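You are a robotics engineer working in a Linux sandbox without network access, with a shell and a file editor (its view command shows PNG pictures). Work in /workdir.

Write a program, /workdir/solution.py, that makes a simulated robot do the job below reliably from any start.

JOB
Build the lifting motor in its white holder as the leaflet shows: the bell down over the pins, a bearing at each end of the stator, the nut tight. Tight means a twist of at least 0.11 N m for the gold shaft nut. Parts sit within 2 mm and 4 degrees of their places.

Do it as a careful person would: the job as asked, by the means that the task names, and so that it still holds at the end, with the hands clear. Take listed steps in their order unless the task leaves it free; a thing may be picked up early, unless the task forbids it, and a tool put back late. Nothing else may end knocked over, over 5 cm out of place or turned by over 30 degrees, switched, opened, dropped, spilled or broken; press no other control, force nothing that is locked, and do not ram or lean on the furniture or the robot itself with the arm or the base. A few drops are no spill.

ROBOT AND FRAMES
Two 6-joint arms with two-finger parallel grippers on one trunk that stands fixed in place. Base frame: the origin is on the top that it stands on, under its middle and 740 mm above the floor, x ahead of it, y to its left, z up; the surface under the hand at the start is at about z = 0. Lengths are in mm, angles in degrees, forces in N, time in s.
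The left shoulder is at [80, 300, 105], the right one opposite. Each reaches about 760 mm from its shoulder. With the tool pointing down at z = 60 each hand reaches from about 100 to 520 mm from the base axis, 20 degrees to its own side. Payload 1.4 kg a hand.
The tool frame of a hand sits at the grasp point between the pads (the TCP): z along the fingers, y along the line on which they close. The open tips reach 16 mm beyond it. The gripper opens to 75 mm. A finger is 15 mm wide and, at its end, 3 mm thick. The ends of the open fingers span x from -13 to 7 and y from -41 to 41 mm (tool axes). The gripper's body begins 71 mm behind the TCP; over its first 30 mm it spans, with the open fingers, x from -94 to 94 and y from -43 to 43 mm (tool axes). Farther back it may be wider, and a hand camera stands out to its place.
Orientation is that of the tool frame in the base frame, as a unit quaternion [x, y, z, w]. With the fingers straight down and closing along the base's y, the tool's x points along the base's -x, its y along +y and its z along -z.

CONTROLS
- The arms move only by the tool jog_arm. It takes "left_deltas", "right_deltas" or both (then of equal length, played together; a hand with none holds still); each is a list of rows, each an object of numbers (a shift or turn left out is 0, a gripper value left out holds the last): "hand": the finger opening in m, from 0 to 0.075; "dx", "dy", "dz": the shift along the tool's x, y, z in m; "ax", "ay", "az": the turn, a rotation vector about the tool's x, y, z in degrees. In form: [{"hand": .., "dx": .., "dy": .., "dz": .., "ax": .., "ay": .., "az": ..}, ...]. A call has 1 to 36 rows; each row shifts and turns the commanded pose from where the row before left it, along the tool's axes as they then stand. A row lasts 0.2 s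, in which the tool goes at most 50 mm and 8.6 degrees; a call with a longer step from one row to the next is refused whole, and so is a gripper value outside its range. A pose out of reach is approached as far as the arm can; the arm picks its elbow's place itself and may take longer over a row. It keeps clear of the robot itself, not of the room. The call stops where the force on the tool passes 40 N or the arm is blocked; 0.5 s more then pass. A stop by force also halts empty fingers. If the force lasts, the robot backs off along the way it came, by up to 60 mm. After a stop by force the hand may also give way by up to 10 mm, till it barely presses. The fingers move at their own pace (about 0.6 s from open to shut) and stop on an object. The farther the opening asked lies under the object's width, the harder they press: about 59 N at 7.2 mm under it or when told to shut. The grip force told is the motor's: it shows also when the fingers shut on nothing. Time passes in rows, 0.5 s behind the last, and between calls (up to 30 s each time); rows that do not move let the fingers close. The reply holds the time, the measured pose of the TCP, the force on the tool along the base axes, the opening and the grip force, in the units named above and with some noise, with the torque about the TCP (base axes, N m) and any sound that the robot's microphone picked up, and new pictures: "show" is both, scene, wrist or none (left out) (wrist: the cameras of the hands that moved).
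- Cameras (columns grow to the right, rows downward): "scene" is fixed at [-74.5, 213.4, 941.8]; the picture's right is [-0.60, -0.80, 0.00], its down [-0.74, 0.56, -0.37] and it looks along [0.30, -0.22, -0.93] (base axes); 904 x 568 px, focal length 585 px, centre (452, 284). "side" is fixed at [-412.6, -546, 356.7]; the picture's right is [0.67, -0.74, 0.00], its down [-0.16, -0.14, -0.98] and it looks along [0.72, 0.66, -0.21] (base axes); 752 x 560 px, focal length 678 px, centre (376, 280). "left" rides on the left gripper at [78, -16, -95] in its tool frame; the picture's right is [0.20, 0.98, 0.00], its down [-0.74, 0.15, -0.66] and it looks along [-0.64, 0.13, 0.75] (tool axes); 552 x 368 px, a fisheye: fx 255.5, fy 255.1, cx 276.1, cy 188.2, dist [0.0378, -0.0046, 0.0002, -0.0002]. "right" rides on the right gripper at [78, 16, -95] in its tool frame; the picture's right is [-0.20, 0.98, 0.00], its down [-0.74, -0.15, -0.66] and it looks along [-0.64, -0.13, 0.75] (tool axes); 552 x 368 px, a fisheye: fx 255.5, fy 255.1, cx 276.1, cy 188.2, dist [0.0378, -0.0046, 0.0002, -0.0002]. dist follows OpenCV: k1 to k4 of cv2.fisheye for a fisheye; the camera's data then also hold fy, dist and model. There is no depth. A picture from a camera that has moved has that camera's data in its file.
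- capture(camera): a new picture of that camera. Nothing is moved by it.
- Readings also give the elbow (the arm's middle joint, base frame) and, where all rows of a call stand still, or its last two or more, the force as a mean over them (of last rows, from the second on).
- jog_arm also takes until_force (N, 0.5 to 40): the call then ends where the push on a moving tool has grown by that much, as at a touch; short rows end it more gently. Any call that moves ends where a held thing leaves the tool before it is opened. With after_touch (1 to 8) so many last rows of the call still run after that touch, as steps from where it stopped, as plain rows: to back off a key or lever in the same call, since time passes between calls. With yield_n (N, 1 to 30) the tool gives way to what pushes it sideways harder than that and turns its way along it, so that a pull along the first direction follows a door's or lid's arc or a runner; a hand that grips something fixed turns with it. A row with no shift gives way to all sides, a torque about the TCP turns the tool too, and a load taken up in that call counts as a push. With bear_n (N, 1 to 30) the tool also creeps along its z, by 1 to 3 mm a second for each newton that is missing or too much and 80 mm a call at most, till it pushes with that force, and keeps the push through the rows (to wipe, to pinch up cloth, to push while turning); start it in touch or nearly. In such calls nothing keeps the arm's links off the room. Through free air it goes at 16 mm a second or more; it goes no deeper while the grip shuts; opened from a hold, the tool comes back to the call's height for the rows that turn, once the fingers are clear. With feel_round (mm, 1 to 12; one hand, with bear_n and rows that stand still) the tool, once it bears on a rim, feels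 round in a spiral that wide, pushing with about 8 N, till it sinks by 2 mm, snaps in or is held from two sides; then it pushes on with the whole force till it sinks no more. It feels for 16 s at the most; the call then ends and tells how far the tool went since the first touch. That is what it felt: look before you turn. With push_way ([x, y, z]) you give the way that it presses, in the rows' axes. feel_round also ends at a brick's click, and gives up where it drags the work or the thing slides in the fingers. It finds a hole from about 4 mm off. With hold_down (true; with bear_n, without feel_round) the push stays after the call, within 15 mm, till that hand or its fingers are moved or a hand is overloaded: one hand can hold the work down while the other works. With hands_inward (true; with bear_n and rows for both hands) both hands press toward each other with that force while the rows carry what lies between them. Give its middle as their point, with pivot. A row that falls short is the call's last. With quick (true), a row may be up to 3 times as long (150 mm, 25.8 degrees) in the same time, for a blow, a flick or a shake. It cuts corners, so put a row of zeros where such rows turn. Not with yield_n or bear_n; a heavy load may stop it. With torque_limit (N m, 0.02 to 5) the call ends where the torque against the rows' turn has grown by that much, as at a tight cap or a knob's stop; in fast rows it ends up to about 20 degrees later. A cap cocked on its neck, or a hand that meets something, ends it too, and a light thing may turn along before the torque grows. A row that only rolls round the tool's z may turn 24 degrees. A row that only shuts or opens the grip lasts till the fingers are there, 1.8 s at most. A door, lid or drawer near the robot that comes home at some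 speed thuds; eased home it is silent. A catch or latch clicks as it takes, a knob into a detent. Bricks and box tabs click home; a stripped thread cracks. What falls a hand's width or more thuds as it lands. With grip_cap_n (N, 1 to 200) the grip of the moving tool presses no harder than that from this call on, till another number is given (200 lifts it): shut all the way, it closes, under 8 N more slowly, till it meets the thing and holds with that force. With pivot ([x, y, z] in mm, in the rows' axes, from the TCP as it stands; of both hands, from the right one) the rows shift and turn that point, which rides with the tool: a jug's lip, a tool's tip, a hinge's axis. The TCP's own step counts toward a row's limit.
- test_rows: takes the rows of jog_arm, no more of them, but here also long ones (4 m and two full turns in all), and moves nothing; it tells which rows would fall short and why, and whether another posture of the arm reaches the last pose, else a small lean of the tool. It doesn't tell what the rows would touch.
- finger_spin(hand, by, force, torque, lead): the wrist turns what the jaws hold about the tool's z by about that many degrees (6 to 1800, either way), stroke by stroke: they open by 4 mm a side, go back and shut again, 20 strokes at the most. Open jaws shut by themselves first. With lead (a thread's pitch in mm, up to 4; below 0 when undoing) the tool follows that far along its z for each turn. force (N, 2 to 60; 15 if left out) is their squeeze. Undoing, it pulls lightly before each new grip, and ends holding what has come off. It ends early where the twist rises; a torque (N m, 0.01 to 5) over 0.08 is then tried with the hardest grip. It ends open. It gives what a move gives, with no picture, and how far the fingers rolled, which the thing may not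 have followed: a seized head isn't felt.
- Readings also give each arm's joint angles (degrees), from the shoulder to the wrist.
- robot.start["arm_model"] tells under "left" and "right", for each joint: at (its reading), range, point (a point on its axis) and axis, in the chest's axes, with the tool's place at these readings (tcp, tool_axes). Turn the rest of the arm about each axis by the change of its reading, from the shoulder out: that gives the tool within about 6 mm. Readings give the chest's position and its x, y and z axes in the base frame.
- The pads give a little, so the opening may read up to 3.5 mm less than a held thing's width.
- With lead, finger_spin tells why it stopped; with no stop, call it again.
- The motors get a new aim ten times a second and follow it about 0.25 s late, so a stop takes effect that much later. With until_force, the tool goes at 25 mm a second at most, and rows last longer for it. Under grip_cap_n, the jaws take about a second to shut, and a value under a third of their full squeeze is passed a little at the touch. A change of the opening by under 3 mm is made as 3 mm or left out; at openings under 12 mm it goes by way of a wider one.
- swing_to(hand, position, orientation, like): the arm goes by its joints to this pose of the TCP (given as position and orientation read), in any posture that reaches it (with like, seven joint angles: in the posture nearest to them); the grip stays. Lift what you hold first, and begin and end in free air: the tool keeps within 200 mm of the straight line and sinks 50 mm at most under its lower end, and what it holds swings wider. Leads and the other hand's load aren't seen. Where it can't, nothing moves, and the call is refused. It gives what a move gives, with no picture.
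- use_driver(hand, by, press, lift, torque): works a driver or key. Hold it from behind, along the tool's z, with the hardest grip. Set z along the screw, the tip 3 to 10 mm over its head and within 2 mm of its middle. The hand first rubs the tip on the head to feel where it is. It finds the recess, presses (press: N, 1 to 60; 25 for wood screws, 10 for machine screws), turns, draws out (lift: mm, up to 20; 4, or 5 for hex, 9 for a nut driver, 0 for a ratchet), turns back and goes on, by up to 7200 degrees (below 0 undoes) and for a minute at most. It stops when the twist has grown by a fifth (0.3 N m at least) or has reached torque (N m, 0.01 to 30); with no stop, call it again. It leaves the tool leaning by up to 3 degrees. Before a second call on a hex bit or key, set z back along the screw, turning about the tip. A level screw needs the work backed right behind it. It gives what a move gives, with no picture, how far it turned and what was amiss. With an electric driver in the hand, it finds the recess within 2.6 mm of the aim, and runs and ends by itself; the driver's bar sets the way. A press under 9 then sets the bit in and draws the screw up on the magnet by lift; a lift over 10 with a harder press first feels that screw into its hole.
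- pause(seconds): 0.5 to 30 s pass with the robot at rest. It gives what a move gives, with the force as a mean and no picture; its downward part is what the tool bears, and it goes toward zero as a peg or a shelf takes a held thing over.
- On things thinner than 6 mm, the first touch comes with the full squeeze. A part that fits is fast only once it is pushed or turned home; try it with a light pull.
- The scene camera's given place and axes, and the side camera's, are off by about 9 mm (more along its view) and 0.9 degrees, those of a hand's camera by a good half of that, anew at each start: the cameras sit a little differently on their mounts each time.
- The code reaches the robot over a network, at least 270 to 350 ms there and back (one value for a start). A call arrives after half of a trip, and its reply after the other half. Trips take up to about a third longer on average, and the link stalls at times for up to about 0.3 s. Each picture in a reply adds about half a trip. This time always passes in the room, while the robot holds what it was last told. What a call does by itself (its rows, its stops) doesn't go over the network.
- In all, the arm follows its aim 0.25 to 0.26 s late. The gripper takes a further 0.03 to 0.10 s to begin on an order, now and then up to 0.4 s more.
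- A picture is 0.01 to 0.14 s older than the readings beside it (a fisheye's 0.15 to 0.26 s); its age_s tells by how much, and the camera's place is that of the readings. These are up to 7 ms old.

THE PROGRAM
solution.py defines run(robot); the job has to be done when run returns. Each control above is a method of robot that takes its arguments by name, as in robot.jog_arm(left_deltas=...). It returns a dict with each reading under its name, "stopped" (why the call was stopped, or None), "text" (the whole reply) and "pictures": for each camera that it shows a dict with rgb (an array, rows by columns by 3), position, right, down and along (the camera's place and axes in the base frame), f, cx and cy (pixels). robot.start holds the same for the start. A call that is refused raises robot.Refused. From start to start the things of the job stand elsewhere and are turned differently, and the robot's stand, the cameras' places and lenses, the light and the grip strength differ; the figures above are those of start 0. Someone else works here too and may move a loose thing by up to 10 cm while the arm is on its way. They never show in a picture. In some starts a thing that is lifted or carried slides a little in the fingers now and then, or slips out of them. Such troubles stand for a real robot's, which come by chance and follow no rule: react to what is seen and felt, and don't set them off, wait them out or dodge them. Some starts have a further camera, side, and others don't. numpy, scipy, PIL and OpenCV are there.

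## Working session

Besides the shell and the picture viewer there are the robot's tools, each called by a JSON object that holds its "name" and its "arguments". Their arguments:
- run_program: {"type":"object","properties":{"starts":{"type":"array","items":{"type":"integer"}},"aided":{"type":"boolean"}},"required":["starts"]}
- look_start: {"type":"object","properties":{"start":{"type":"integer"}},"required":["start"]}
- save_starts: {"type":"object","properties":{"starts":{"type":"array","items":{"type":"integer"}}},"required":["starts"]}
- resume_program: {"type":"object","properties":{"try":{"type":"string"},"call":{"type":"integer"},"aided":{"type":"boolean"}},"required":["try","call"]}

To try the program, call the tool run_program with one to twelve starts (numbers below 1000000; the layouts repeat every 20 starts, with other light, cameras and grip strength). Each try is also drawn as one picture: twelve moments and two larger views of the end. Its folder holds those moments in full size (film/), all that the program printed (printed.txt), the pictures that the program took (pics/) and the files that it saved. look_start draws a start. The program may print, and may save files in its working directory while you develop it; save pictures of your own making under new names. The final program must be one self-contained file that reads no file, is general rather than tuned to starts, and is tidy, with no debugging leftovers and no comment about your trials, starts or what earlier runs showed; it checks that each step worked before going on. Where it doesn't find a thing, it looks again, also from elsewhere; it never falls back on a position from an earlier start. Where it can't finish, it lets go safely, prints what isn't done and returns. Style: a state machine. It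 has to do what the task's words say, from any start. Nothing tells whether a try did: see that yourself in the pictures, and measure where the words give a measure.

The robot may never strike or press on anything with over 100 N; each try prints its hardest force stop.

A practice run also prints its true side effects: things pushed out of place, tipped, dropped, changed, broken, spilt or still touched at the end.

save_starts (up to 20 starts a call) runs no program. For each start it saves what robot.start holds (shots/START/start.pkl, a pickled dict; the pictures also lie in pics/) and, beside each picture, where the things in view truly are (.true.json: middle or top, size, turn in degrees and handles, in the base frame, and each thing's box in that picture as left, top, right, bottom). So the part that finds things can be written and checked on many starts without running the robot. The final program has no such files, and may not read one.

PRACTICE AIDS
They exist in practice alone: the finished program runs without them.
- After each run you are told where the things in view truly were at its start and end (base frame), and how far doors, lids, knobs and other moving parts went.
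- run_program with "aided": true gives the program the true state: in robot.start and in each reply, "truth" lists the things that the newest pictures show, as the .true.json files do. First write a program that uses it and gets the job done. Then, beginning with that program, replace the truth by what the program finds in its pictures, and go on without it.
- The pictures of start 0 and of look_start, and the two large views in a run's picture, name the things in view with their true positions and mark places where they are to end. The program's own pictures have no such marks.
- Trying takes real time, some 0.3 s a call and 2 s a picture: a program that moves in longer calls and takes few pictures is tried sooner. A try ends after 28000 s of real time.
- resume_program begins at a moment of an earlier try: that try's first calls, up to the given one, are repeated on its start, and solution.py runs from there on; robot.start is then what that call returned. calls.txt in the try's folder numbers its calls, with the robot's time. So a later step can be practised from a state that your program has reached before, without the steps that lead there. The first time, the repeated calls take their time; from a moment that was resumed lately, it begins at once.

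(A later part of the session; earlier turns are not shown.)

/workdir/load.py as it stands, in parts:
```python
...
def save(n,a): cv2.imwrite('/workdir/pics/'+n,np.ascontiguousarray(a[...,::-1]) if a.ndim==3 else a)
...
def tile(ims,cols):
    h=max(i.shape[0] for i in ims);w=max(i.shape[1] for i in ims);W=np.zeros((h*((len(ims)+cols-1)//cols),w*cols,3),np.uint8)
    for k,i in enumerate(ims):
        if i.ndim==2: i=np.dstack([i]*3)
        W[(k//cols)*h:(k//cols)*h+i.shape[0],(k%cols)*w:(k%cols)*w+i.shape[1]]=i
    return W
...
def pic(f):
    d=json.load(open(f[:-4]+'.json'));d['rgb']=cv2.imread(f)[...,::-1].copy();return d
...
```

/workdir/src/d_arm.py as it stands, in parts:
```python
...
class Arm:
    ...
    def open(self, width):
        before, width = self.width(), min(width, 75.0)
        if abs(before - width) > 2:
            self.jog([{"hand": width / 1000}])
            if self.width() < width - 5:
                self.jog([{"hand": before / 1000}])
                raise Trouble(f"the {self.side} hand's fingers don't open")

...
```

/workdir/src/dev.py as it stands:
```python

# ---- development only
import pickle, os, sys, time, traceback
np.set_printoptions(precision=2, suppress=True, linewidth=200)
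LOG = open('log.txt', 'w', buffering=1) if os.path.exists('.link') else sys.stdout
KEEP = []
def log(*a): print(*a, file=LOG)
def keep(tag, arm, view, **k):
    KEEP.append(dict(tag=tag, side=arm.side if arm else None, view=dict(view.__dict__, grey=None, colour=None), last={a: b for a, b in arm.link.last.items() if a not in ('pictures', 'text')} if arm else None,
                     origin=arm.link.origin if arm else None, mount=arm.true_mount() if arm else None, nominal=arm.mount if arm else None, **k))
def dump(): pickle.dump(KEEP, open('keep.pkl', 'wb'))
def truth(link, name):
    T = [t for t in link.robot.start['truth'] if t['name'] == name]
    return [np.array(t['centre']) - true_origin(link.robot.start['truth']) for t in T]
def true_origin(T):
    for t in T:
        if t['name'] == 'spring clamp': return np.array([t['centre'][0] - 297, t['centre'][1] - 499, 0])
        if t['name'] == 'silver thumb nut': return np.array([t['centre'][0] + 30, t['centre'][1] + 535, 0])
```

{"name": "run_program", "arguments": {"starts": [29,20,21,22,23,25,26,27,28,30,31,32]}}

```text
start 29: the program ran to its end; ended at 826 s after 475 calls; force stops 0; side effects: none; picture: runs/024_start29/film.png
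truly, at the start (base frame, mm): red motor bell middle [197.0, -14.0, 24.0], turned 141.0 degrees; ball bearing middle [326.0, 132.0, 24.0], turned -106.0 degrees; wound stator middle [223.0, -278.0, 16.0], turned 103.0 degrees; ball bearing middle [298.0, 36.0, 24.0], turned -106.0 degrees; gold shaft nut middle [312.0, 84.0, 28.0], turned 74.0 degrees; leaflet middle [608.0, -286.0, 133.0], turned -98.0 degrees; spring clamp middle [581.0, 339.0, 13.0], turned 125.0 degrees; bearing peg board middle [312.0, 84.0, 13.0], turned -106.0 degrees; green cell middle [334.0, -561.0, 41.0], turned 90.0 degrees; green cell middle [334.0, -607.0, 41.0], turned 90.0 degrees; wooden cell rack middle [334.0, -630.0, 15.0], turned -90.0 degrees; green cell middle [334.0, -653.0, 41.0], turned 90.0 degrees; green cell middle [334.0, -699.0, 41.0], turned 90.0 degrees; silver thumb nut middle [254.0, -695.0, 8.0], turned 90.0 degrees
truly, at the end (base frame, mm): red motor bell middle [284.0, -160.0, 32.0], turned 76.0 degrees; ball bearing middle [284.0, -160.0, 19.0], turned -152.0 degrees; wound stator middle [283.0, -160.0, 31.0], turned 152.0 degrees; ball bearing middle [284.0, -160.0, 43.0], turned -48.0 degrees; gold shaft nut middle [284.0, -160.0, 56.0], turned 15.0 degrees; green cell middle [334.0, -561.0, 41.0], turned 90.0 degrees; green cell middle [334.0, -607.0, 41.0], turned 90.0 degrees; bearing peg board middle [312.0, 85.0, 13.0], turned -106.0 degrees; wooden cell rack middle [334.0, -630.0, 15.0], turned -90.0 degrees; green cell middle [334.0, -653.0, 41.0], turned 90.0 degrees; silver thumb nut middle [254.0, -695.0, 8.0], turned 90.0 degrees; green cell middle [334.0, -699.0, 41.0], turned 90.0 degrees; spring clamp middle [581.0, 339.0, 13.0], turned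 125.0 degrees; leaflet middle [608.0, -286.0, 133.0], turned -98.0 degrees; white pack shell middle [299.0, -830.0, 49.0], turned -90.0 degrees
lift: the stator slipped out of the fingers
The nut takes a twist of 0.23 N m.
The motor is built and the nut is tight.

start 20: the program ran to its end; ended at 714 s after 402 calls; force stops 0; side effects: none; picture: runs/024_start20/film.png
truly, at the start (base frame, mm): red motor bell middle [126.0, 89.0, 24.0], turned 170.0 degrees; ball bearing middle [300.0, 207.0, 24.0], turned -81.0 degrees; wound stator middle [239.0, -194.0, 16.0], turned 83.0 degrees; ball bearing middle [317.0, 108.0, 24.0], turned -81.0 degrees; gold shaft nut middle [308.0, 158.0, 28.0], turned 99.0 degrees; leaflet middle [531.0, -169.0, 133.0], turned -105.0 degrees; bearing peg board middle [308.0, 158.0, 13.0], turned -81.0 degrees; spring clamp middle [531.0, 439.0, 13.0], turned 125.0 degrees; green cell middle [284.0, -461.0, 41.0], turned 90.0 degrees; green cell middle [284.0, -507.0, 41.0], turned 90.0 degrees; wooden cell rack middle [284.0, -530.0, 15.0], turned -90.0 degrees; green cell middle [284.0, -553.0, 41.0], turned 90.0 degrees; green cell middle [284.0, -599.0, 41.0], turned 90.0 degrees; silver thumb nut middle [204.0, -595.0, 8.0], turned 90.0 degrees
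truly, at the end (base frame, mm): red motor bell middle [234.0, -60.0, 32.0], turned 136.0 degrees; ball bearing middle [234.0, -60.0, 19.0], turned -161.0 degrees; wound stator middle [234.0, -59.0, 31.0], turned 89.0 degrees; ball bearing middle [234.0, -60.0, 43.0], turned -148.0 degrees; gold shaft nut middle [234.0, -60.0, 56.0], turned 105.0 degrees; green cell middle [284.0, -461.0, 41.0], turned 90.0 degrees; green cell middle [284.0, -507.0, 41.0], turned 90.0 degrees; green cell middle [284.0, -553.0, 41.0], turned 90.0 degrees; wooden cell rack middle [284.0, -530.0, 15.0], turned -90.0 degrees; green cell middle [284.0, -599.0, 41.0], turned 90.0 degrees; bearing peg board middle [308.0, 158.0, 13.0], turned -81.0 degrees; spring clamp middle [531.0, 439.0, 13.0], turned 125.0 degrees; leaflet middle [531.0, -169.0, 133.0], turned -105.0 degrees; leaflet middle [538.0, -730.0, 133.0], turned -90.0 degrees
The nut takes a twist of 0.27 N m.
The motor is built and the nut is tight.

start 21: the program ran to its end; ended at 715 s after 398 calls; force stops 0; side effects: none; picture: runs/024_start21/film.png
truly, at the start (base frame, mm): red motor bell middle [93.0, 73.0, 24.0], turned -113.0 degrees; ball bearing middle [190.0, 231.0, 24.0], turned -98.0 degrees; wound stator middle [208.0, -164.0, 16.0], turned 92.0 degrees; ball bearing middle [177.0, 132.0, 24.0], turned -98.0 degrees; gold shaft nut middle [184.0, 182.0, 28.0], turned 82.0 degrees; green cell middle [234.0, -461.0, 41.0], turned 90.0 degrees; green cell middle [234.0, -507.0, 41.0], turned 90.0 degrees; green cell middle [234.0, -553.0, 41.0], turned 90.0 degrees; wooden cell rack middle [234.0, -530.0, 15.0], turned -90.0 degrees; green cell middle [234.0, -599.0, 41.0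], turned 90.0 degrees; silver thumb nut middle [154.0, -595.0, 8.0], turned 90.0 degrees; spring clamp middle [481.0, 439.0, 13.0], turned 125.0 degrees; bearing peg board middle [184.0, 182.0, 13.0], turned -98.0 degrees; leaflet middle [354.0, -211.0, 133.0], turned -92.0 degrees; white pack shell middle [199.0, -730.0, 49.0], turned -90.0 degrees; leaflet middle [488.0, -730.0, 133.0], turned -90.0 degrees
truly, at the end (base frame, mm): red motor bell middle [184.0, -60.0, 32.0], turned -164.0 degrees; ball bearing middle [184.0, -60.0, 43.0], turned -105.0 degrees; wound stator middle [184.0, -60.0, 31.0], turned 15.0 degrees; ball bearing middle [184.0, -60.0, 19.0], turned -134.0 degrees; gold shaft nut middle [184.0, -60.0, 56.0], turned 125.0 degrees; green cell middle [234.0, -461.0, 41.0], turned 90.0 degrees; green cell middle [234.0, -507.0, 41.0], turned 90.0 degrees; green cell middle [234.0, -553.0, 41.0], turned 90.0 degrees; wooden cell rack middle [234.0, -530.0, 15.0], turned -90.0 degrees; green cell middle [234.0, -599.0, 41.0], turned 90.0 degrees; silver thumb nut middle [154.0, -595.0, 8.0], turned 90.0 degrees; bearing peg board middle [184.0, 182.0, 13.0], turned -98.0 degrees; leaflet middle [361.0, -215.0, 133.0], turned -93.0 degrees; spring clamp middle [481.0, 439.0, 13.0], turned 125.0 degrees; white pack shell middle [199.0, -730.0, 49.0], turned -90.0 degrees; leaflet middle [488.0, -730.0, 133.0], turned -90.0 degrees
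The nut takes a twist of 0.26 N m.
The motor is built and the nut is tight.

start 22: the program ran to its end; ended at 695 s after 393 calls; force stops 0; side effects: none; picture: runs/024_start22/film.png
truly, at the start (base frame, mm): red motor bell middle [179.0, 102.0, 24.0], turned -45.0 degrees; ball bearing middle [373.0, 274.0, 24.0], turned -80.0 degrees; wound stator middle [344.0, -200.0, 16.0], turned 129.0 degrees; ball bearing middle [390.0, 175.0, 24.0], turned -80.0 degrees; gold shaft nut middle [382.0, 224.0, 28.0], turned 100.0 degrees; bearing peg board middle [382.0, 224.0, 13.0], turned -80.0 degrees; green cell middle [334.0, -411.0, 41.0], turned 90.0 degrees; green cell middle [334.0, -457.0, 41.0], turned 90.0 degrees; wooden cell rack middle [334.0, -480.0, 15.0], turned -90.0 degrees; green cell middle [334.0, -503.0, 41.0], turned 90.0 degrees; green cell middle [334.0, -549.0, 41.0], turned 90.0 degrees; spring clamp middle [581.0, 489.0, 13.0], turned 125.0 degrees; silver thumb nut middle [254.0, -545.0, 8.0], turned 90.0 degrees; leaflet middle [605.0, 62.0, 133.0], turned -84.0 degrees; white pack shell middle [299.0, -680.0, 49.0], turned -90.0 degrees; leaflet middle [588.0, -680.0, 133.0], turned -90.0 degrees
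truly, at the end (base frame, mm): red motor bell middle [284.0, -10.0, 32.0], turned -44.0 degrees; ball bearing middle [284.0, -10.0, 19.0], turned -149.0 degrees; wound stator middle [284.0, -10.0, 31.0], turned 138.0 degrees; ball bearing middle [284.0, -10.0, 43.0], turned -134.0 degrees; gold shaft nut middle [284.0, -10.0, 56.0], turned 96.0 degrees; green cell middle [334.0, -411.0, 41.0], turned 90.0 degrees; green cell middle [334.0, -457.0, 41.0], turned 90.0 degrees; green cell middle [334.0, -503.0, 41.0], turned 90.0 degrees; wooden cell rack middle [334.0, -480.0, 15.0], turned -90.0 degrees; silver thumb nut middle [254.0, -545.0, 8.0], turned 90.0 degrees; green cell middle [334.0, -549.0, 41.0], turned 90.0 degrees; bearing peg board middle [382.0, 224.0, 13.0], turned -80.0 degrees; white pack shell middle [299.0, -680.0, 49.0], turned -90.0 degrees; spring clamp middle [581.0, 489.0, 13.0], turned 125.0 degrees
lift: the stator slipped out of the fingers
The nut takes a twist of 0.27 N m.
The motor is built and the nut is tight.

start 23: the program ran to its end; ended at 734 s after 409 calls; force stops 0; side effects: none; picture: runs/024_start23/film.png
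truly, at the start (base frame, mm): red motor bell middle [118.0, -67.0, 24.0], turned 41.0 degrees; ball bearing middle [114.0, 119.0, 24.0], turned -57.0 degrees; wound stator middle [287.0, -134.0, 16.0], turned -45.0 degrees; ball bearing middle [169.0, 35.0, 24.0], turned -57.0 degrees; gold shaft nut middle [141.0, 77.0, 28.0], turned 123.0 degrees; leaflet middle [514.0, -238.0, 133.0], turned -95.0 degrees; spring clamp middle [481.0, 339.0, 13.0], turned 125.0 degrees; green cell middle [234.0, -561.0, 41.0], turned 90.0 degrees; bearing peg board middle [141.0, 77.0, 13.0], turned -57.0 degrees; green cell middle [234.0, -607.0, 41.0], turned 90.0 degrees; wooden cell rack middle [234.0, -630.0, 15.0], turned -90.0 degrees; green cell middle [234.0, -653.0, 41.0], turned 90.0 degrees; green cell middle [234.0, -699.0, 41.0], turned 90.0 degrees
truly, at the end (base frame, mm): red motor bell middle [184.0, -160.0, 32.0], turned 76.0 degrees; ball bearing middle [184.0, -160.0, 43.0], turned -169.0 degrees; wound stator middle [184.0, -160.0, 31.0], turned -86.0 degrees; ball bearing middle [184.0, -160.0, 19.0], turned -137.0 degrees; gold shaft nut middle [184.0, -160.0, 56.0], turned -156.0 degrees; green cell middle [234.0, -561.0, 41.0], turned 90.0 degrees; green cell middle [234.0, -607.0, 41.0], turned 90.0 degrees; wooden cell rack middle [234.0, -630.0, 15.0], turned -90.0 degrees; spring clamp middle [481.0, 339.0, 13.0], turned 125.0 degrees; green cell middle [234.0, -653.0, 41.0], turned 90.0 degrees; bearing peg board middle [141.0, 77.0, 13.0], turned -57.0 degrees; silver thumb nut middle [154.0, -695.0, 8.0], turned 90.0 degrees; leaflet middle [514.0, -238.0, 133.0], turned -95.0 degrees; white pack shell middle [199.0, -830.0, 49.0], turned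 -90.0 degrees
The nut takes a twist of 0.37 N m.
The motor is built and the nut is tight.

start 25: the program ran to its end; ended at 756 s after 417 calls; force stops 0; side effects: none; picture: runs/024_start25/film.png
truly, at the start (base frame, mm): red motor bell middle [230.0, 127.0, 24.0], turned 174.0 degrees; ball bearing middle [248.0, 305.0, 24.0], turned -62.0 degrees; wound stator middle [68.0, -86.0, 16.0], turned -150.0 degrees; ball bearing middle [295.0, 216.0, 24.0], turned -62.0 degrees; gold shaft nut middle [272.0, 261.0, 28.0], turned 118.0 degrees; green cell middle [234.0, -411.0, 41.0], turned 90.0 degrees; bearing peg board middle [272.0, 261.0, 13.0], turned -62.0 degrees; leaflet middle [414.0, -141.0, 133.0], turned -79.0 degrees; green cell middle [234.0, -457.0, 41.0], turned 90.0 degrees; wooden cell rack middle [234.0, -480.0, 15.0], turned -90.0 degrees; green cell middle [234.0, -503.0, 41.0], turned 90.0 degrees; spring clamp middle [481.0, 489.0, 13.0], turned 125.0 degrees; green cell middle [234.0, -549.0, 41.0], turned 90.0 degrees; silver thumb nut middle [154.0, -545.0, 8.0], turned 90.0 degrees; white pack shell middle [199.0, -680.0, 49.0], turned -90.0 degrees; leaflet middle [488.0, -680.0, 133.0], turned -90.0 degrees
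truly, at the end (base frame, mm): red motor bell middle [184.0, -10.0, 32.0], turned 136.0 degrees; ball bearing middle [184.0, -10.0, 43.0], turned -158.0 degrees; wound stator middle [184.0, -9.0, 31.0], turned -127.0 degrees; ball bearing middle [184.0, -10.0, 19.0], turned -128.0 degrees; gold shaft nut middle [184.0, -10.0, 56.0], turned 101.0 degrees; green cell middle [234.0, -411.0, 41.0], turned 90.0 degrees; green cell middle [234.0, -457.0, 41.0], turned 90.0 degrees; green cell middle [234.0, -503.0, 41.0], turned 90.0 degrees; wooden cell rack middle [234.0, -480.0, 15.0], turned -90.0 degrees; green cell middle [234.0, -549.0, 41.0], turned 90.0 degrees; bearing peg board middle [272.0, 261.0, 13.0], turned -62.0 degrees; silver thumb nut middle [154.0, -545.0, 8.0], turned 90.0 degrees; spring clamp middle [481.0, 489.0, 13.0], turned 125.0 degrees; white pack shell middle [199.0, -680.0, 49.0], turned -90.0 degrees; leaflet middle [414.0, -141.0, 133.0], turned -79.0 degrees; leaflet middle [488.0, -680.0, 133.0], turned -90.0 degrees
The nut takes a twist of 0.27 N m.
The motor is built and the nut is tight.

start 26: the program ran to its end; ended at 759 s after 406 calls; force stops 0; side effects: none; picture: runs/024_start26/film.png
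truly, at the start (base frame, mm): red motor bell middle [121.0, -88.0, 24.0], turned -59.0 degrees; ball bearing middle [386.0, 183.0, 24.0], turned -109.0 degrees; wound stator middle [392.0, -254.0, 16.0], turned -138.0 degrees; ball bearing middle [355.0, 88.0, 24.0], turned -109.0 degrees; gold shaft nut middle [371.0, 135.0, 28.0], turned 71.0 degrees; bearing peg board middle [371.0, 135.0, 13.0], turned -109.0 degrees; spring clamp middle [581.0, 389.0, 13.0], turned 125.0 degrees; green cell middle [334.0, -511.0, 41.0], turned 90.0 degrees; leaflet middle [583.0, -120.0, 133.0], turned -96.0 degrees; green cell middle [334.0, -557.0, 41.0], turned 90.0 degrees; wooden cell rack middle [334.0, -580.0, 15.0], turned -90.0 degrees; green cell middle [334.0, -603.0, 41.0], turned 90.0 degrees; green cell middle [334.0, -649.0, 41.0], turned 90.0 degrees; silver thumb nut middle [254.0, -645.0, 8.0], turned 90.0 degrees
truly, at the end (base frame, mm): red motor bell middle [284.0, -110.0, 32.0], turned -104.0 degrees; ball bearing middle [284.0, -110.0, 43.0], turned -154.0 degrees; wound stator middle [284.0, -110.0, 31.0], turned -179.0 degrees; ball bearing middle [284.0, -110.0, 19.0], turned -139.0 degrees; gold shaft nut middle [284.0, -110.0, 56.0], turned 71.0 degrees; green cell middle [334.0, -511.0, 41.0], turned 90.0 degrees; green cell middle [334.0, -557.0, 41.0], turned 90.0 degrees; wooden cell rack middle [334.0, -580.0, 15.0], turned -90.0 degrees; green cell middle [334.0, -603.0, 41.0], turned 90.0 degrees; bearing peg board middle [370.0, 136.0, 13.0], turned -108.0 degrees; silver thumb nut middle [254.0, -645.0, 8.0], turned 90.0 degrees; green cell middle [334.0, -649.0, 41.0], turned 90.0 degrees; spring clamp middle [581.0, 389.0, 13.0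], turned 125.0 degrees; white pack shell middle [299.0, -780.0, 49.0], turned -90.0 degrees
The nut takes a twist of 0.25 N m.
The motor is built and the nut is tight.

start 27: the program ran to its end; ended at 757 s after 457 calls; force stops 0; side effects: none; picture: runs/024_start27/film.png
truly, at the start (base frame, mm): red motor bell middle [198.0, -22.0, 24.0], turned -55.0 degrees; ball bearing middle [263.0, 216.0, 24.0], turned -68.0 degrees; wound stator middle [311.0, -303.0, 16.0], turned 137.0 degrees; ball bearing middle [301.0, 124.0, 24.0], turned -68.0 degrees; gold shaft nut middle [282.0, 170.0, 28.0], turned 112.0 degrees; bearing peg board middle [282.0, 170.0, 13.0], turned -68.0 degrees; leaflet middle [545.0, -119.0, 133.0], turned -89.0 degrees; spring clamp middle [581.0, 389.0, 13.0], turned 125.0 degrees; green cell middle [334.0, -511.0, 41.0], turned 90.0 degrees; green cell middle [334.0, -557.0, 41.0], turned 90.0 degrees; wooden cell rack middle [334.0, -580.0, 15.0], turned -90.0 degrees; green cell middle [334.0, -603.0, 41.0], turned 90.0 degrees; green cell middle [334.0, -649.0, 41.0], turned 90.0 degrees; silver thumb nut middle [254.0, -645.0, 8.0], turned 90.0 degrees
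truly, at the end (base frame, mm): red motor bell middle [284.0, -110.0, 32.0], turned -104.0 degrees; ball bearing middle [284.0, -110.0, 19.0], turned -125.0 degrees; wound stator middle [284.0, -110.0, 31.0], turned 157.0 degrees; ball bearing middle [284.0, -110.0, 43.0], turned -113.0 degrees; gold shaft nut middle [284.0, -110.0, 56.0], turned 91.0 degrees; bearing peg board middle [282.0, 170.0, 13.0], turned -68.0 degrees; green cell middle [334.0, -511.0, 41.0], turned 90.0 degrees; green cell middle [334.0, -557.0, 41.0], turned 90.0 degrees; wooden cell rack middle [334.0, -580.0, 15.0], turned -90.0 degrees; green cell middle [334.0, -603.0, 41.0], turned 90.0 degrees; silver thumb nut middle [254.0, -645.0, 8.0], turned 90.0 degrees; green cell middle [334.0, -649.0, 41.0], turned 90.0 degrees; spring clamp middle [581.0, 389.0, 13.0], turned 125.0 degrees; white pack shell middle [299.0, -780.0, 49.0], turned -90.0 degrees
The nut takes a twist of 0.23 N m.
The motor is built and the nut is tight.

start 28: the program ran to its end; ended at 794 s after 460 calls; force stops 0; side effects: none; picture: runs/024_start28/film.png
truly, at the start (base frame, mm): red motor bell middle [242.0, 40.0, 24.0], turned 52.0 degrees; ball bearing middle [337.0, 200.0, 24.0], turned -88.0 degrees; wound stator middle [219.0, -209.0, 16.0], turned -13.0 degrees; ball bearing middle [340.0, 100.0, 24.0], turned -88.0 degrees; gold shaft nut middle [339.0, 150.0, 28.0], turned 92.0 degrees; bearing peg board middle [339.0, 150.0, 13.0], turned -88.0 degrees; spring clamp middle [581.0, 389.0, 13.0], turned 125.0 degrees; leaflet middle [550.0, -113.0, 133.0], turned -93.0 degrees; green cell middle [334.0, -511.0, 41.0], turned 90.0 degrees; green cell middle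 [334.0, -557.0, 41.0], turned 90.0 degrees; wooden cell rack middle [334.0, -580.0, 15.0], turned -90.0 degrees; green cell middle [334.0, -603.0, 41.0], turned 90.0 degrees; green cell middle [334.0, -649.0, 41.0], turned 90.0 degrees; silver thumb nut middle [254.0, -645.0, 8.0], turned 90.0 degrees
truly, at the end (base frame, mm): red motor bell middle [284.0, -110.0, 32.0], turned 16.0 degrees; ball bearing middle [284.0, -110.0, 43.0], turned -141.0 degrees; wound stator middle [283.0, -110.0, 31.0], turned -44.0 degrees; ball bearing middle [284.0, -110.0, 19.0], turned -129.0 degrees; gold shaft nut middle [284.0, -110.0, 56.0], turned 55.0 degrees; green cell middle [334.0, -511.0, 41.0], turned 90.0 degrees; green cell middle [334.0, -557.0, 41.0], turned 90.0 degrees; wooden cell rack middle [334.0, -580.0, 15.0], turned -90.0 degrees; green cell middle [334.0, -603.0, 41.0], turned 90.0 degrees; bearing peg board middle [338.0, 150.0, 13.0], turned -88.0 degrees; green cell middle [334.0, -649.0, 41.0], turned 90.0 degrees; spring clamp middle [581.0, 389.0, 13.0], turned 125.0 degrees
The nut takes a twist of 0.40 N m.
The motor is built and the nut is tight.

start 30: the program ran to its end; ended at 720 s after 397 calls; force stops 0; side effects: none; picture: runs/024_start30/film.png
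truly, at the start (base frame, mm): red motor bell middle [104.0, 30.0, 24.0], turned -113.0 degrees; ball bearing middle [391.0, 213.0, 24.0], turned -102.0 degrees; wound stator middle [379.0, -267.0, 16.0], turned 155.0 degrees; ball bearing middle [370.0, 115.0, 24.0], turned -102.0 degrees; gold shaft nut middle [381.0, 164.0, 28.0], turned 78.0 degrees; green cell middle [334.0, -411.0, 41.0], turned 90.0 degrees; bearing peg board middle [381.0, 164.0, 13.0], turned -102.0 degrees; green cell middle [334.0, -457.0, 41.0], turned 90.0 degrees; leaflet middle [555.0, -154.0, 133.0], turned -93.0 degrees; wooden cell rack middle [334.0, -480.0, 15.0], turned -90.0 degrees; green cell middle [334.0, -503.0, 41.0], turned 90.0 degrees; green cell middle [334.0, -549.0, 41.0], turned 90.0 degrees; spring clamp middle [581.0, 489.0, 13.0], turned 125.0 degrees; silver thumb nut middle [254.0, -545.0, 8.0], turned 90.0 degrees; white pack shell middle [299.0, -680.0, 49.0], turned -90.0 degrees; leaflet middle [588.0, -680.0, 133.0], turned -90.0 degrees
truly, at the end (base frame, mm): red motor bell middle [284.0, -10.0, 32.0], turned -164.0 degrees; ball bearing middle [284.0, -10.0, 19.0], turned -152.0 degrees; wound stator middle [284.0, -9.0, 31.0], turned 119.0 degrees; ball bearing middle [284.0, -10.0, 43.0], turned -136.0 degrees; gold shaft nut middle [284.0, -10.0, 56.0], turned 88.0 degrees; green cell middle [334.0, -411.0, 41.0], turned 90.0 degrees; green cell middle [334.0, -457.0, 41.0], turned 90.0 degrees; green cell middle [334.0, -503.0, 41.0], turned 90.0 degrees; wooden cell rack middle [334.0, -480.0, 15.0], turned -90.0 degrees; silver thumb nut middle [254.0, -545.0, 8.0], turned 90.0 degrees; green cell middle [334.0, -549.0, 41.0], turned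 90.0 degrees; bearing peg board middle [380.0, 164.0, 13.0], turned -102.0 degrees; white pack shell middle [299.0, -680.0, 49.0], turned -90.0 degrees; spring clamp middle [581.0, 489.0, 13.0], turned 125.0 degrees; leaflet middle [555.0, -154.0, 133.0], turned -93.0 degrees
The nut takes a twist of 0.27 N m.
The motor is built and the nut is tight.

start 31: the program ran to its end; ended at 771 s after 437 calls; force stops 0; side effects: none; picture: runs/024_start31/film.png
truly, at the start (base frame, mm): red motor bell middle [328.0, 6.0, 24.0], turned -36.0 degrees; ball bearing middle [255.0, 190.0, 24.0], turned -89.0 degrees; wound stator middle [248.0, -261.0, 16.0], turned -159.0 degrees; ball bearing middle [257.0, 90.0, 24.0], turned -89.0 degrees; gold shaft nut middle [256.0, 140.0, 28.0], turned 91.0 degrees; leaflet middle [567.0, -209.0, 133.0], turned -73.0 degrees; spring clamp middle [581.0, 389.0, 13.0], turned 125.0 degrees; bearing peg board middle [256.0, 140.0, 13.0], turned -89.0 degrees; green cell middle [334.0, -511.0, 41.0], turned 90.0 degrees; green cell middle [334.0, -557.0, 41.0], turned 90.0 degrees; wooden cell rack middle [334.0, -580.0, 15.0], turned -90.0 degrees; green cell middle [334.0, -603.0, 41.0], turned 90.0 degrees; green cell middle [334.0, -649.0, 41.0], turned 90.0 degrees
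truly, at the end (base frame, mm): red motor bell middle [284.0, -110.0, 32.0], turned -44.0 degrees; ball bearing middle [284.0, -110.0, 19.0], turned -116.0 degrees; wound stator middle [284.0, -110.0, 31.0], turned -170.0 degrees; ball bearing middle [284.0, -110.0, 43.0], turned -50.0 degrees; gold shaft nut middle [284.0, -110.0, 56.0], turned 46.0 degrees; green cell middle [334.0, -511.0, 41.0], turned 90.0 degrees; green cell middle [334.0, -557.0, 41.0], turned 90.0 degrees; bearing peg board middle [256.0, 140.0, 13.0], turned -89.0 degrees; wooden cell rack middle [334.0, -580.0, 15.0], turned -90.0 degrees; green cell middle [334.0, -603.0, 41.0], turned 90.0 degrees; green cell middle [334.0, -649.0, 41.0], turned 90.0 degrees; spring clamp middle [581.0, 389.0, 13.0], turned 125.0 degrees; leaflet middle [567.0, -209.0, 133.0], turned -73.0 degrees
The nut takes a twist of 0.35 N m.
The motor is built and the nut is tight.

start 32: the program ran to its end; ended at 773 s after 417 calls; force stops 0; side effects: none; picture: runs/024_start32/film.png
truly, at the start (base frame, mm): red motor bell middle [159.0, 87.0, 24.0], turned -51.0 degrees; ball bearing middle [393.0, 178.0, 24.0], turned -58.0 degrees; wound stator middle [239.0, -201.0, 16.0], turned 168.0 degrees; ball bearing middle [446.0, 93.0, 24.0], turned -58.0 degrees; gold shaft nut middle [419.0, 136.0, 28.0], turned 122.0 degrees; leaflet middle [501.0, -203.0, 133.0], turned -86.0 degrees; bearing peg board middle [419.0, 136.0, 13.0], turned -58.0 degrees; green cell middle [284.0, -461.0, 41.0], turned 90.0 degrees; spring clamp middle [531.0, 439.0, 13.0], turned 125.0 degrees; green cell middle [284.0, -507.0, 41.0], turned 90.0 degrees; wooden cell rack middle [284.0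, -530.0, 15.0], turned -90.0 degrees; green cell middle [284.0, -553.0, 41.0], turned 90.0 degrees; green cell middle [284.0, -599.0, 41.0], turned 90.0 degrees; silver thumb nut middle [204.0, -595.0, 8.0], turned 90.0 degrees
truly, at the end (base frame, mm): red motor bell middle [234.0, -60.0, 32.0], turned -44.0 degrees; ball bearing middle [234.0, -60.0, 19.0], turned -123.0 degrees; wound stator middle [234.0, -59.0, 31.0], turned 154.0 degrees; ball bearing middle [234.0, -60.0, 43.0], turned -176.0 degrees; gold shaft nut middle [234.0, -60.0, 56.0], turned 118.0 degrees; green cell middle [284.0, -461.0, 41.0], turned 90.0 degrees; green cell middle [284.0, -507.0, 41.0], turned 90.0 degrees; green cell middle [284.0, -553.0, 41.0], turned 90.0 degrees; wooden cell rack middle [284.0, -530.0, 15.0], turned -90.0 degrees; green cell middle [284.0, -599.0, 41.0], turned 90.0 degrees; silver thumb nut middle [204.0, -595.0, 8.0], turned 90.0 degrees; spring clamp middle [531.0, 439.0, 13.0], turned 125.0 degrees; white pack shell middle [249.0, -730.0, 49.0], turned -90.0 degrees; bearing peg board middle [419.0, 136.0, 13.0], turned -58.0 degrees; leaflet middle [501.0, -203.0, 133.0], turned -86.0 degrees; leaflet middle [538.0, -730.0, 133.0], turned -90.0 degrees
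calibrate: the left hand's camera doesn't show its fingers and the mat
calibrate: the left hand's camera doesn't show its fingers and the mat
The nut takes a twist of 0.25 N m.
The motor is built and the nut is tight.
```

```bash
cd /workdir; head -60 runs/024_start32/log.txt | cut -c1-200; ls runs/024_start32/pics | head -40; echo; grep -vE "settle|lock|watch|stroke|regrip|screw|twist|nut |under" runs/024_start21/log.txt | cut -c1-170 | head -120
```

```text
   0.0 survey 0
   4.5 calibrate 3
TROUBLE the left hand's camera doesn't show its fingers and the mat
  39.2 recover 18
  39.2 calibrate 18
TROUBLE the left hand's camera doesn't show its fingers and the mat
  68.5 recover 32
  68.5 calibrate 32
        lock False 232 0.96 1.4 0.3
        lock False 245 0.93 0.4 0.2
left [True, True, True, True, True] [ -0.18  -0.1    0.72   3.73   1.48   1.12 -12.67   5.4   -3.03  -0.28  -0.13   0.25   1.26  -5.26   5.42]
        lock False 246 0.87 0.7 0.5
        lock False 260 0.87 0.6 0.4
right [True, True, True, True, True] [  0.32  -0.25   0.18  -1.68   1.05  -0.34 -36.05   9.36  -1.19  -0.07   0.01   0.86   1.38   2.19   4.86]
 114.2 find 54
   found [(array([-75.1, 147. ,   0. ]), 0.97)]
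 120.1 plan 57
   plan left lean 0 yaw 0.0 [0. 0. 8.]
 120.1 approach 59
        lock False 271 0.94 0.5 0.1
   found [(array([-75.2, 146.9,  -0. ]), 0.94)]
 127.0 grip 60
        settle [ -1.65   0.36 -43.45] [ 0.29 -0.09 -0.86] [ 68.6   0.3 111.4  63.7  88.4  -3. ] [0.23 0.27 1.04]
        lock False 225 0.91 0.1 0.1
   pre [-75.19 147.03  -0.02] 0.875 [ 0.52 -0.52  1.7 ] True
        settle [ -0.52   0.52 -20.7 ] [ 0.07 -0.19 -0.07] [ 69.    2.5 119.   54.2  88.4  -3.3] [ 0.9 -0.4  2.3]
        lock False 198 0.95 0.3 0.1
   pre [-75.22 147.11  -0.  ] 0.84375 [ 0.37 -0.67  0.32] True
        settle [-0.37  0.67 -0.32] [0.09 0.04 0.15] [ 69.3   4.  122.3  49.3  88.7  -3.2] [ 1.3 -1.9  1.1]
        lock False 185 0.87 0.5 0.2
   gripped [-75.84 146.87  -0.02] 0.81875 56.9 [-75.68 146.76  24.78]
     watch [-75.84 146.87  -0.02] [ 0.12 -0.18] still 0.00 0.82 slid [-0.1   0.02  0.16] 0.2 0.78 [ 0.57 -1.28  0.47] 56.9
 134.0 lift 66
        lock False 194 0.89 0.3 0.2
     watch [-76.67 148.71   9.49] [ 0.3  -0.55] still 0.07 0.79 slid [-0.01  0.03  0.07] 0.2 0.81 [ 0.36  0.2  -2.4 ] 56.9
        lock False 214 0.90 0.4 0.2
     watch [-77.76 151.37  41.48] [ 0.29 -0.52] still 0.07 0.78 slid [-0.08  0.05  0.22] 0.2 0.72 [-0.15  0.27 -2.46] 56.9
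 139.3 carry 68
        lock False 254 0.95 1.0 0.3
     watch [-0.67 -2.94 47.53] [-0.53  0.71] still 0.09 0.74 slid [-0.08  0.08  0.15] 0.4 0.68 [-2.05  4.21 -2.15] 56.9
 142.8 align 70
        settle [  0.9    2.63 -25.53] [0.71 0.53 0.66] [64.6 37.  65.9 71.8 88.8 15.3] [-2.05  4.21 -2.15]
        settle [-0.72 -1.33 -3.47] [-0.19 -0.07 -0.09] [64.  37.7 70.1 68.2 88.7 15.5] [ 0.4 -2.6  0. ]
        lock False 240 0.94 0.9 0.3
     watch [ 0.95  1.93 22.78] [ 0.15 -0.47] still 0.14 0.72 slid [-0.02  0.11  0.08] 0.5 0.69 [-0.5  0.3 -0.5] 56.9
   spokes off -0.3507260264139802
        settle [-1.01 -1.72 -4.78] [-0.47 -0.14 -0.4 ] [64.1 37.9 70.4 67.7 88.7 15.8] [-0.5  0.3 -0.5]
        settle [-0.14 -0.72 -1.35] [-0.43 -0.03 -0.3 ] [64.3 38.  70.8 67.  88.7 15.8] [-0.2  1.1 -0.2]
        settle [-0.14 -0.92  2.67] [-0.28  0.03 -0.3 ] [64.3 38.  71.8 66.  88.7 15.8] [-1.6  3.4 -1.3]
        settle [-0.   -0.61  1.79] [ 0.05 -0.39 -0.06] [64.2 38.  71.6 66.1 88.3 15.5] [-1.3  2.  -2.1]
        settle [-0.19  1.64 -0.56] [ 0.18  0.2  -0.05] [64.5 37.9 71.1 66.2 88.7 15.7] [ 1.2 -3.5 -0.3]
        settle [-0.36  0.77 -0.24] [ 0.09 -0.02  0.1 ] [64.4 38.  71.1 66.3 88.6 15.4] [ 1.1 -1.9  0.3]
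        settle [-0.27  0.78 -0.34] [ 0.09 -0.02  0.1 ] [64.4 38.  71.1 66.4 88.6 15.5] [ 0.3 -0.7 -0.5]
        settle [-0.08  0.6  -0.25] [0.02 0.14 0.11] [64.4 38.  71.2 66.4 88.6 15.5] [ 0.3 -1.   0.3]
        settle [ 0.46 -2.54  3.16] [-0.52 -0.25 -0.04] [64.3 37.9 72.1 66.1 88.6 15.5] [-1.9  4.5 -1.9]
        settle [ 0.73 -0.82  1.19] [-0.22 -0.13  0.1 ] [64.4 37.8 71.8 66.1 88.6 15.5] [ 3.  -4.3  0.2]
        settle [ 0.25 -0.46  0.01] [-0.07 -0.07 -0.05] [64.3 37.9 71.5 66.3 88.6 15.5] [-1.8  0.5 -1.4]
        lock False 234 0.94 0.6 0.1
     watch [ 0.12  0.33 17.45] [ 0.11 -0.09] still 0.08 0.72 slid [-0.11  0.09  0.31] 0.2 0.70 [ 0.1  1.  -1.6] 56.9
   spokes off -0.36951870947793
000_left.json
000_left.png
000_right.json
000_right.png
000_scene.json
000_scene.png
000_side.json
000_side.png
003_scene.json
003_scene.png
006_left.json
006_left.png
009_left.json
009_left.png
012_left.json
012_left.png
015_left.json
015_left.png
017_left.json
017_left.png
020_left.json
020_left.png
023_left.json
023_left.png
025_left.json
025_left.png
028_left.json
028_left.png
031_left.json
031_left.png
034_left.json
034_left.png
036_left.json
036_left.png
039_left.json
039_left.png
042_left.json
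042_left.png
044_left.json
044_left.png

   0.0 survey 0
   4.4 calibrate 3
left [True, True, True, True, True] [-0.34  0.31  0.64 -0.05  2.09  2.41  0.61  2.13 -2.63  0.28 -0.06 -0.52  3.55 -0.86 -4.36]
right [True, True, True, True, True] [ 0.03  0.02  0.23 -2.76 -0.84 -2.39 -4.92  4.28 -0.69 -0.68  0.61 -0.36  2.27  6.37  2.44]
  53.1 find 25
   found [(array([-91.1, 132.3,   0. ]), 0.88)]
  60.0 plan 28
   plan right lean 0 yaw 20.0 [0. 0. 8.]
  60.0 approach 30
   found [(array([-91.2, 132.5,   0. ]), 0.93)]
  67.7 grip 31
   pre [-91.22 132.47   0.04] 0.9125 [ 0.02 -0.99 -0.44] True
   pre [-91.28 132.42   0.06] 0.7875 [-0.52  0.05 -1.07] True
   gripped [-91.74 132.45   0.06] 0.775 56.6 [-91.78 132.72  24.98]
  80.2 lift 42
  85.5 carry 44
  89.0 align 46
   spokes off -1.614341567858645
   spokes off -1.239546773296638
 101.6 lower 59
   lower 3.5 push 3.2 stuck 1
   lower 0.3 push 2.0 stuck 0
   lower 1.5 push 2.3 stuck 0
   lower 1.2 push 2.5 stuck 1
   lower 1.0 push 3.3 stuck 2
   lower 0.2 push 2.5 stuck 0
   lower 1.0 push 2.5 stuck 0
   lower 4.4 push 3.2 stuck 0
 116.6 release 67
 121.9 check 70
   CHECK [-0.06  0.27  7.5 ] [ 0.12 -0.27] 0.86875 -0.5018399189143885
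   axis [-0.18  0.03  0.  ]
 123.1 find 71
   found [(array([ -6.7, 192.3,  20. ]), 1.0), (array([  6.6, 291.3,  20. ]), 1.0), (array([ -61.8, -382.1,   20. ]), 0.48), (array([  7.4, 295.6,  -0. ]), 1.0), (array([
 129.2 plan 73
   plan left lean 0 yaw 0.0 [-0.18  0.03 17.5 ]
 129.2 approach 75
   found [(array([ -7. , 192.2,  20. ]), 1.0), (array([  6.4, 291.5,  20. ]), 1.0)]
 136.4 grip 77
   pre [ -6.99 192.11  20.01] 0.9672131147540983 [ 1.34 -0.6  -0.39] True
   pre [ -6.93 192.12  20.02] 0.9508196721311475 [-0.17 -0.64 -0.91] True
   gripped [ -6.93 191.7   20.03] 0.7049180327868853 20.2 [ -6.98 191.43  35.76]
 146.3 lift 86
 151.5 carry 88
 155.0 align 90
 170.6 lower 106
   lower 5.4 push 1.5 stuck 0
   lower 3.9 push 5.2 stuck 1
   lower 0.2 push 3.3 stuck 0
   lower 6.7 push 4.5 stuck 0
   lower 5.5 push 3.1 stuck 0
   lower 6.9 push 3.9 stuck 0
   lower 6.1 push 4.5 stuck 0
   lower 5.5 push 4.1 stuck 0
   lower 5.9 push 3.3 stuck 0
 189.3 release 115
 194.6 check 118
   CHECK [ 0.16 -0.46 15.72] [-2.67  2.36] 0.9016393442622951 0.7164943652104654
 196.0 find 119
   found [(array([  24. , -104.8,    0. ]), 0.85)]
 201.5 plan 121
   plan right lean 0 yaw 80.0 [-0.18  0.03 15.  ]
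 201.5 approach 123
   found [(array([  24.2, -104.7,   -0. ]), 0.89)]
 210.8 grip 125
   pre [  24.22 -104.71   -0.02] 0.9333333333333333 [ 0.53  0.64 -0.39] True
   pre [  24.24 -104.68   -0.05] 0.8484848484848485 [ 1.03 -0.33 -0.42] True
   gripped [  24.2 -104.6   -0.1] 0.8848484848484849 44.4 [  24.6  -105.32   35.12]
 220.0 lift 133
 225.9 carry 135
 230.3 align 137
 236.3 lower 144
   lower 3.5 push 0.4 stuck 0
   lower 3.1 push 0.6 stuck 0
   lower 9.4 push 0.7 stuck 0
   lower 9.3 push 1.0 stuck 0
   lower 9.0 push 0.4 stuck 0
   lower 9.6 push 0.7 stuck 0
   lower 3.4 push 4.0 stuck 1
 251.8 release 151
 256.7 check 154
   CHECK [-0.82  0.03 15.25] [ 0.96 -0.13] 0.8545454545454545 0.24583121169739286
 257.9 find 155
   found [(array([  6.6, 291.3,  20. ]), 1.0), (array([  7.4, 295.5,  -0. ]), 1.0)]
 263.0 plan 157
   plan left lean 0 yaw -60.0 [-0.18  0.03 44.5 ]
 263.0 approach 159
   found [(array([  6.5, 291.5,  20. ]), 1.0)]
 271.2 grip 161
   pre [  6.21 291.55  20.02] 0.9016393442622951 [-0.16 -0.68 -0.19] True
   pre [  6.41 291.55  20.03] 0.7377049180327869 [ 0.34  0.3  -0.82] True
   gripped [  6.75 291.23  20.04] 0.7049180327868853 20.2 [  6.77 291.8   35.73]
 284.2 lift 173
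 289.5 carry 175
 294.1 align 177
 298.3 lower 182
   lower 5.3 push 2.8 stuck 0
   lower 2.6 push 1.7 stuck 0
   lower 8.3 push 4.0 stuck 0
 305.1 release 185
 309.8 check 188
   CHECK [ 0.12 -0.46 43.8 ] [-3.01  2.52] 0.9672131147540983 3.80187007706121
 311.1 press_home 189
 326.7 check 196
   CHECK [-0.14 -0.22 40.29] [-0.15  0.52] 0.8360655737704918 0.28512803862281544
 327.9 find 197
   found [(array([ -0.7, 241. ,  20. ]), 0.66), (array([310.9, 430.6,  20. ]), 0.48), (array([ -0.4, 244.6,  -0. ]), 0.66), (array([311.4, 454.2,  -0. ]), 0.5)]
 333.2 plan 199
   plan left lean 0 yaw -40.0 [-0.18  0.03 54.4 ]
 333.2 approach 201
   found [(array([ -0.5, 241.7,  20. ]), 0.73), (array([  4.2, 229.7,   0. ]), 0.61)]
 341.1 grip 203
   pre [ -0.46 241.87  19.99] 0.7857142857142857 [-0.01  0.51  0.53] True
   pre [ -0.42 241.81  19.99] 0.8571428571428571 [-0.35 -0.52 -0.37] True
   gripped [ -0.62 241.98  19.99] 0.8035714285714286 25.1 [ -0.42 241.68  40.57]
 351.4 lift 212
 356.7 carry 214
 361.1 align 216
 387.4 lower 243
   lower 5.4 push 1.4 stuck 0
```

View /workdir/runs/024_start21/film.png

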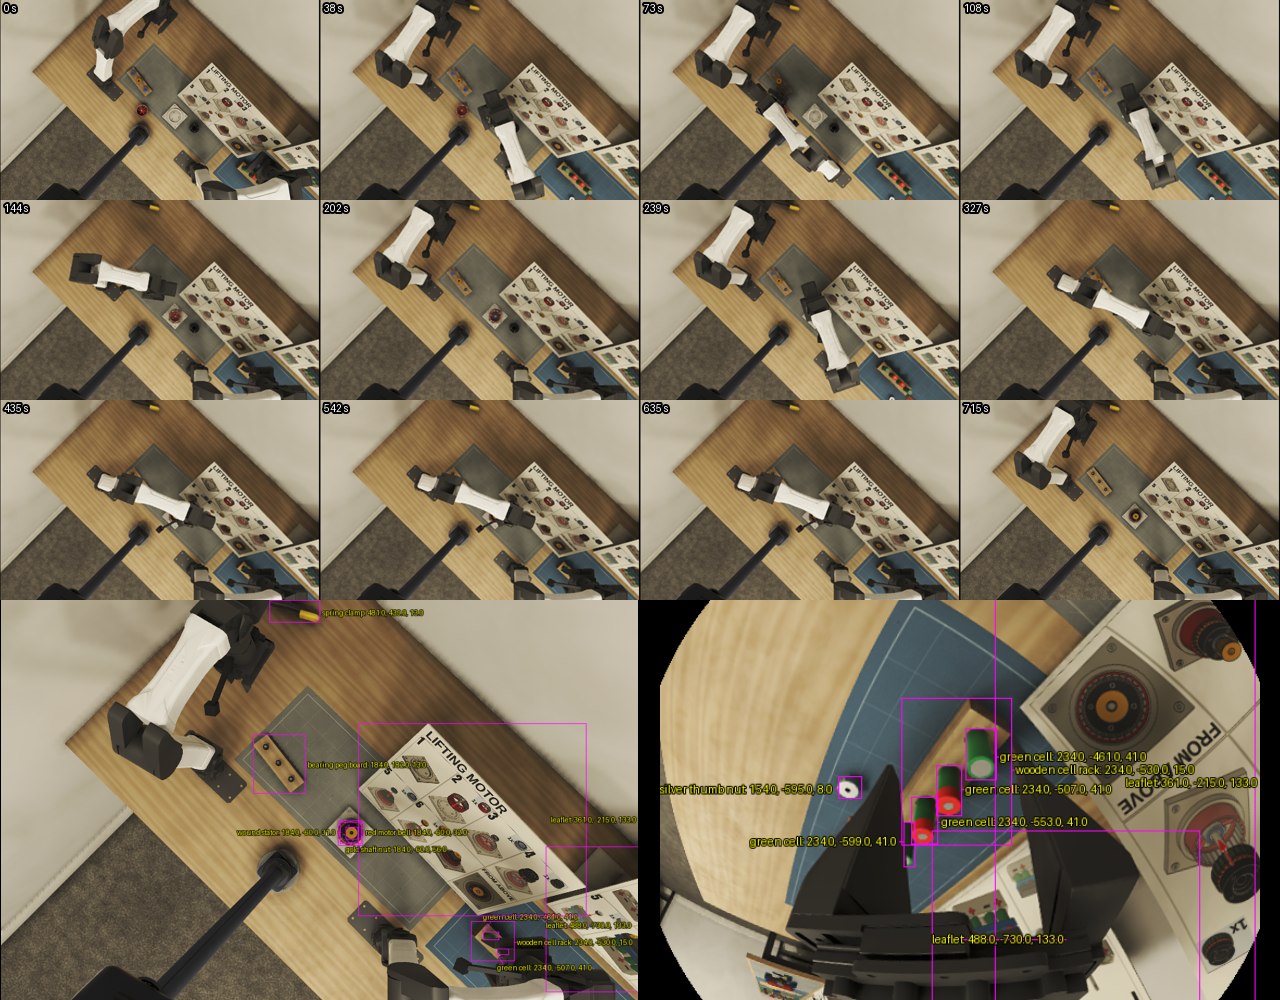

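```bash
cd /workdir && ls runs/024_start21/pics | grep scene.png | tr '\n' ' '; head -32 runs/024_start21/calls.txt | tr '\n' ';'; OMP_NUM_THREADS=1 python3 - <<'E'
from load import *
r='/workdir/runs/024_start21/'
ims=[]
f0=None
for f in sorted(glob.glob(r+'pics/*_scene.png'))+sorted(glob.glob(r+'film/*.png')):
    a=cv2.imread(f,0).astype(np.float32)
    if f0 is None or f0.shape!=a.shape: f0=a
    s=a.shape[1]/904
    roi=(slice(int(175*s),int(330*s)),slice(int(590*s),int(800*s)))
    print(f[-16:],a.shape,np.round(cv2.phaseCorrelate(f0[roi].copy(),a[roi].copy())[0],2))
d=json.load(open(r+'pics/000_right.json'));print(d['position'])
E
```

```text
000_scene.png 003_scene.png 036_scene.png 092_scene.png 148_scene.png 188_scene.png 234_scene.png 1 2.3 s jog_arm;2 4.4 s jog_arm;3 4.8 s capture;4 6.1 s test_rows;5 10.5 s jog_arm;6 11.3 s test_rows;7 14.4 s jog_arm;8 15.2 s test_rows;9 19.5 s jog_arm;10 20.3 s test_rows;11 23.3 s jog_arm;12 23.8 s test_rows;13 25.7 s jog_arm;14 27.4 s jog_arm;15 31.9 s jog_arm;16 32.3 s test_rows;17 37.7 s jog_arm;18 38.7 s test_rows;19 41.7 s jog_arm;20 42.5 s test_rows;21 46.7 s jog_arm;22 47.6 s test_rows;23 50.7 s jog_arm;24 51.2 s test_rows;25 53.1 s jog_arm;26 54.9 s jog_arm;27 60.0 s jog_arm;28 60.3 s capture;29 61.0 s test_rows;30 61.4 s test_rows;31 67.7 s jog_arm;32 69.4 s jog_arm;cs/000_scene.png (568, 904) [0. 0.]
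cs/003_scene.png (568, 904) [-0.02  0.  ]
cs/036_scene.png (568, 904) [-0.01  0.01]
cs/092_scene.png (568, 904) [ 5.92 -2.03]
cs/148_scene.png (568, 904) [ 5.93 -2.03]
cs/188_scene.png (568, 904) [ 5.93 -2.03]
cs/234_scene.png (568, 904) [ 5.93 -2.02]
1/film/00_0s.png (400, 640) [0. 0.]
/film/01_38s.png (400, 640) [-0.04 -0.  ]
/film/02_73s.png (400, 640) [ 0.18 -0.6 ]
film/03_108s.png (400, 640) [ 0.17 -0.61]
film/04_144s.png (400, 640) [ 4.02 -0.99]
film/05_202s.png (400, 640) [ 4.03 -0.99]
film/06_239s.png (400, 640) [ 4.02 -1.01]
film/07_327s.png (400, 640) [ 4.04 -1.02]
film/08_435s.png (400, 640) [ 4.03 -1.01]
film/09_542s.png (400, 640) [ 4.05 -1.03]
film/10_635s.png (400, 640) [ 4.07 -1.07]
film/11_715s.png (400, 640) [ 4.05 -1.32]
[158.4, -442.9, 223.8]
```

```bash
cd /workdir && OMP_NUM_THREADS=1 python3 - <<'E'
from load import *
r='/workdir/runs/024_start32/pics/'
fs=sorted(glob.glob(r+'*_left.png'))[1:7]
save('m.png',tile([pic(f)['rgb'] for f in fs],3))
print(fs)
E
```

```text
['/workdir/runs/024_start32/pics/006_left.png', '/workdir/runs/024_start32/pics/009_left.png', '/workdir/runs/024_start32/pics/012_left.png', '/workdir/runs/024_start32/pics/015_left.png', '/workdir/runs/024_start32/pics/017_left.png', '/workdir/runs/024_start32/pics/020_left.png']
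```

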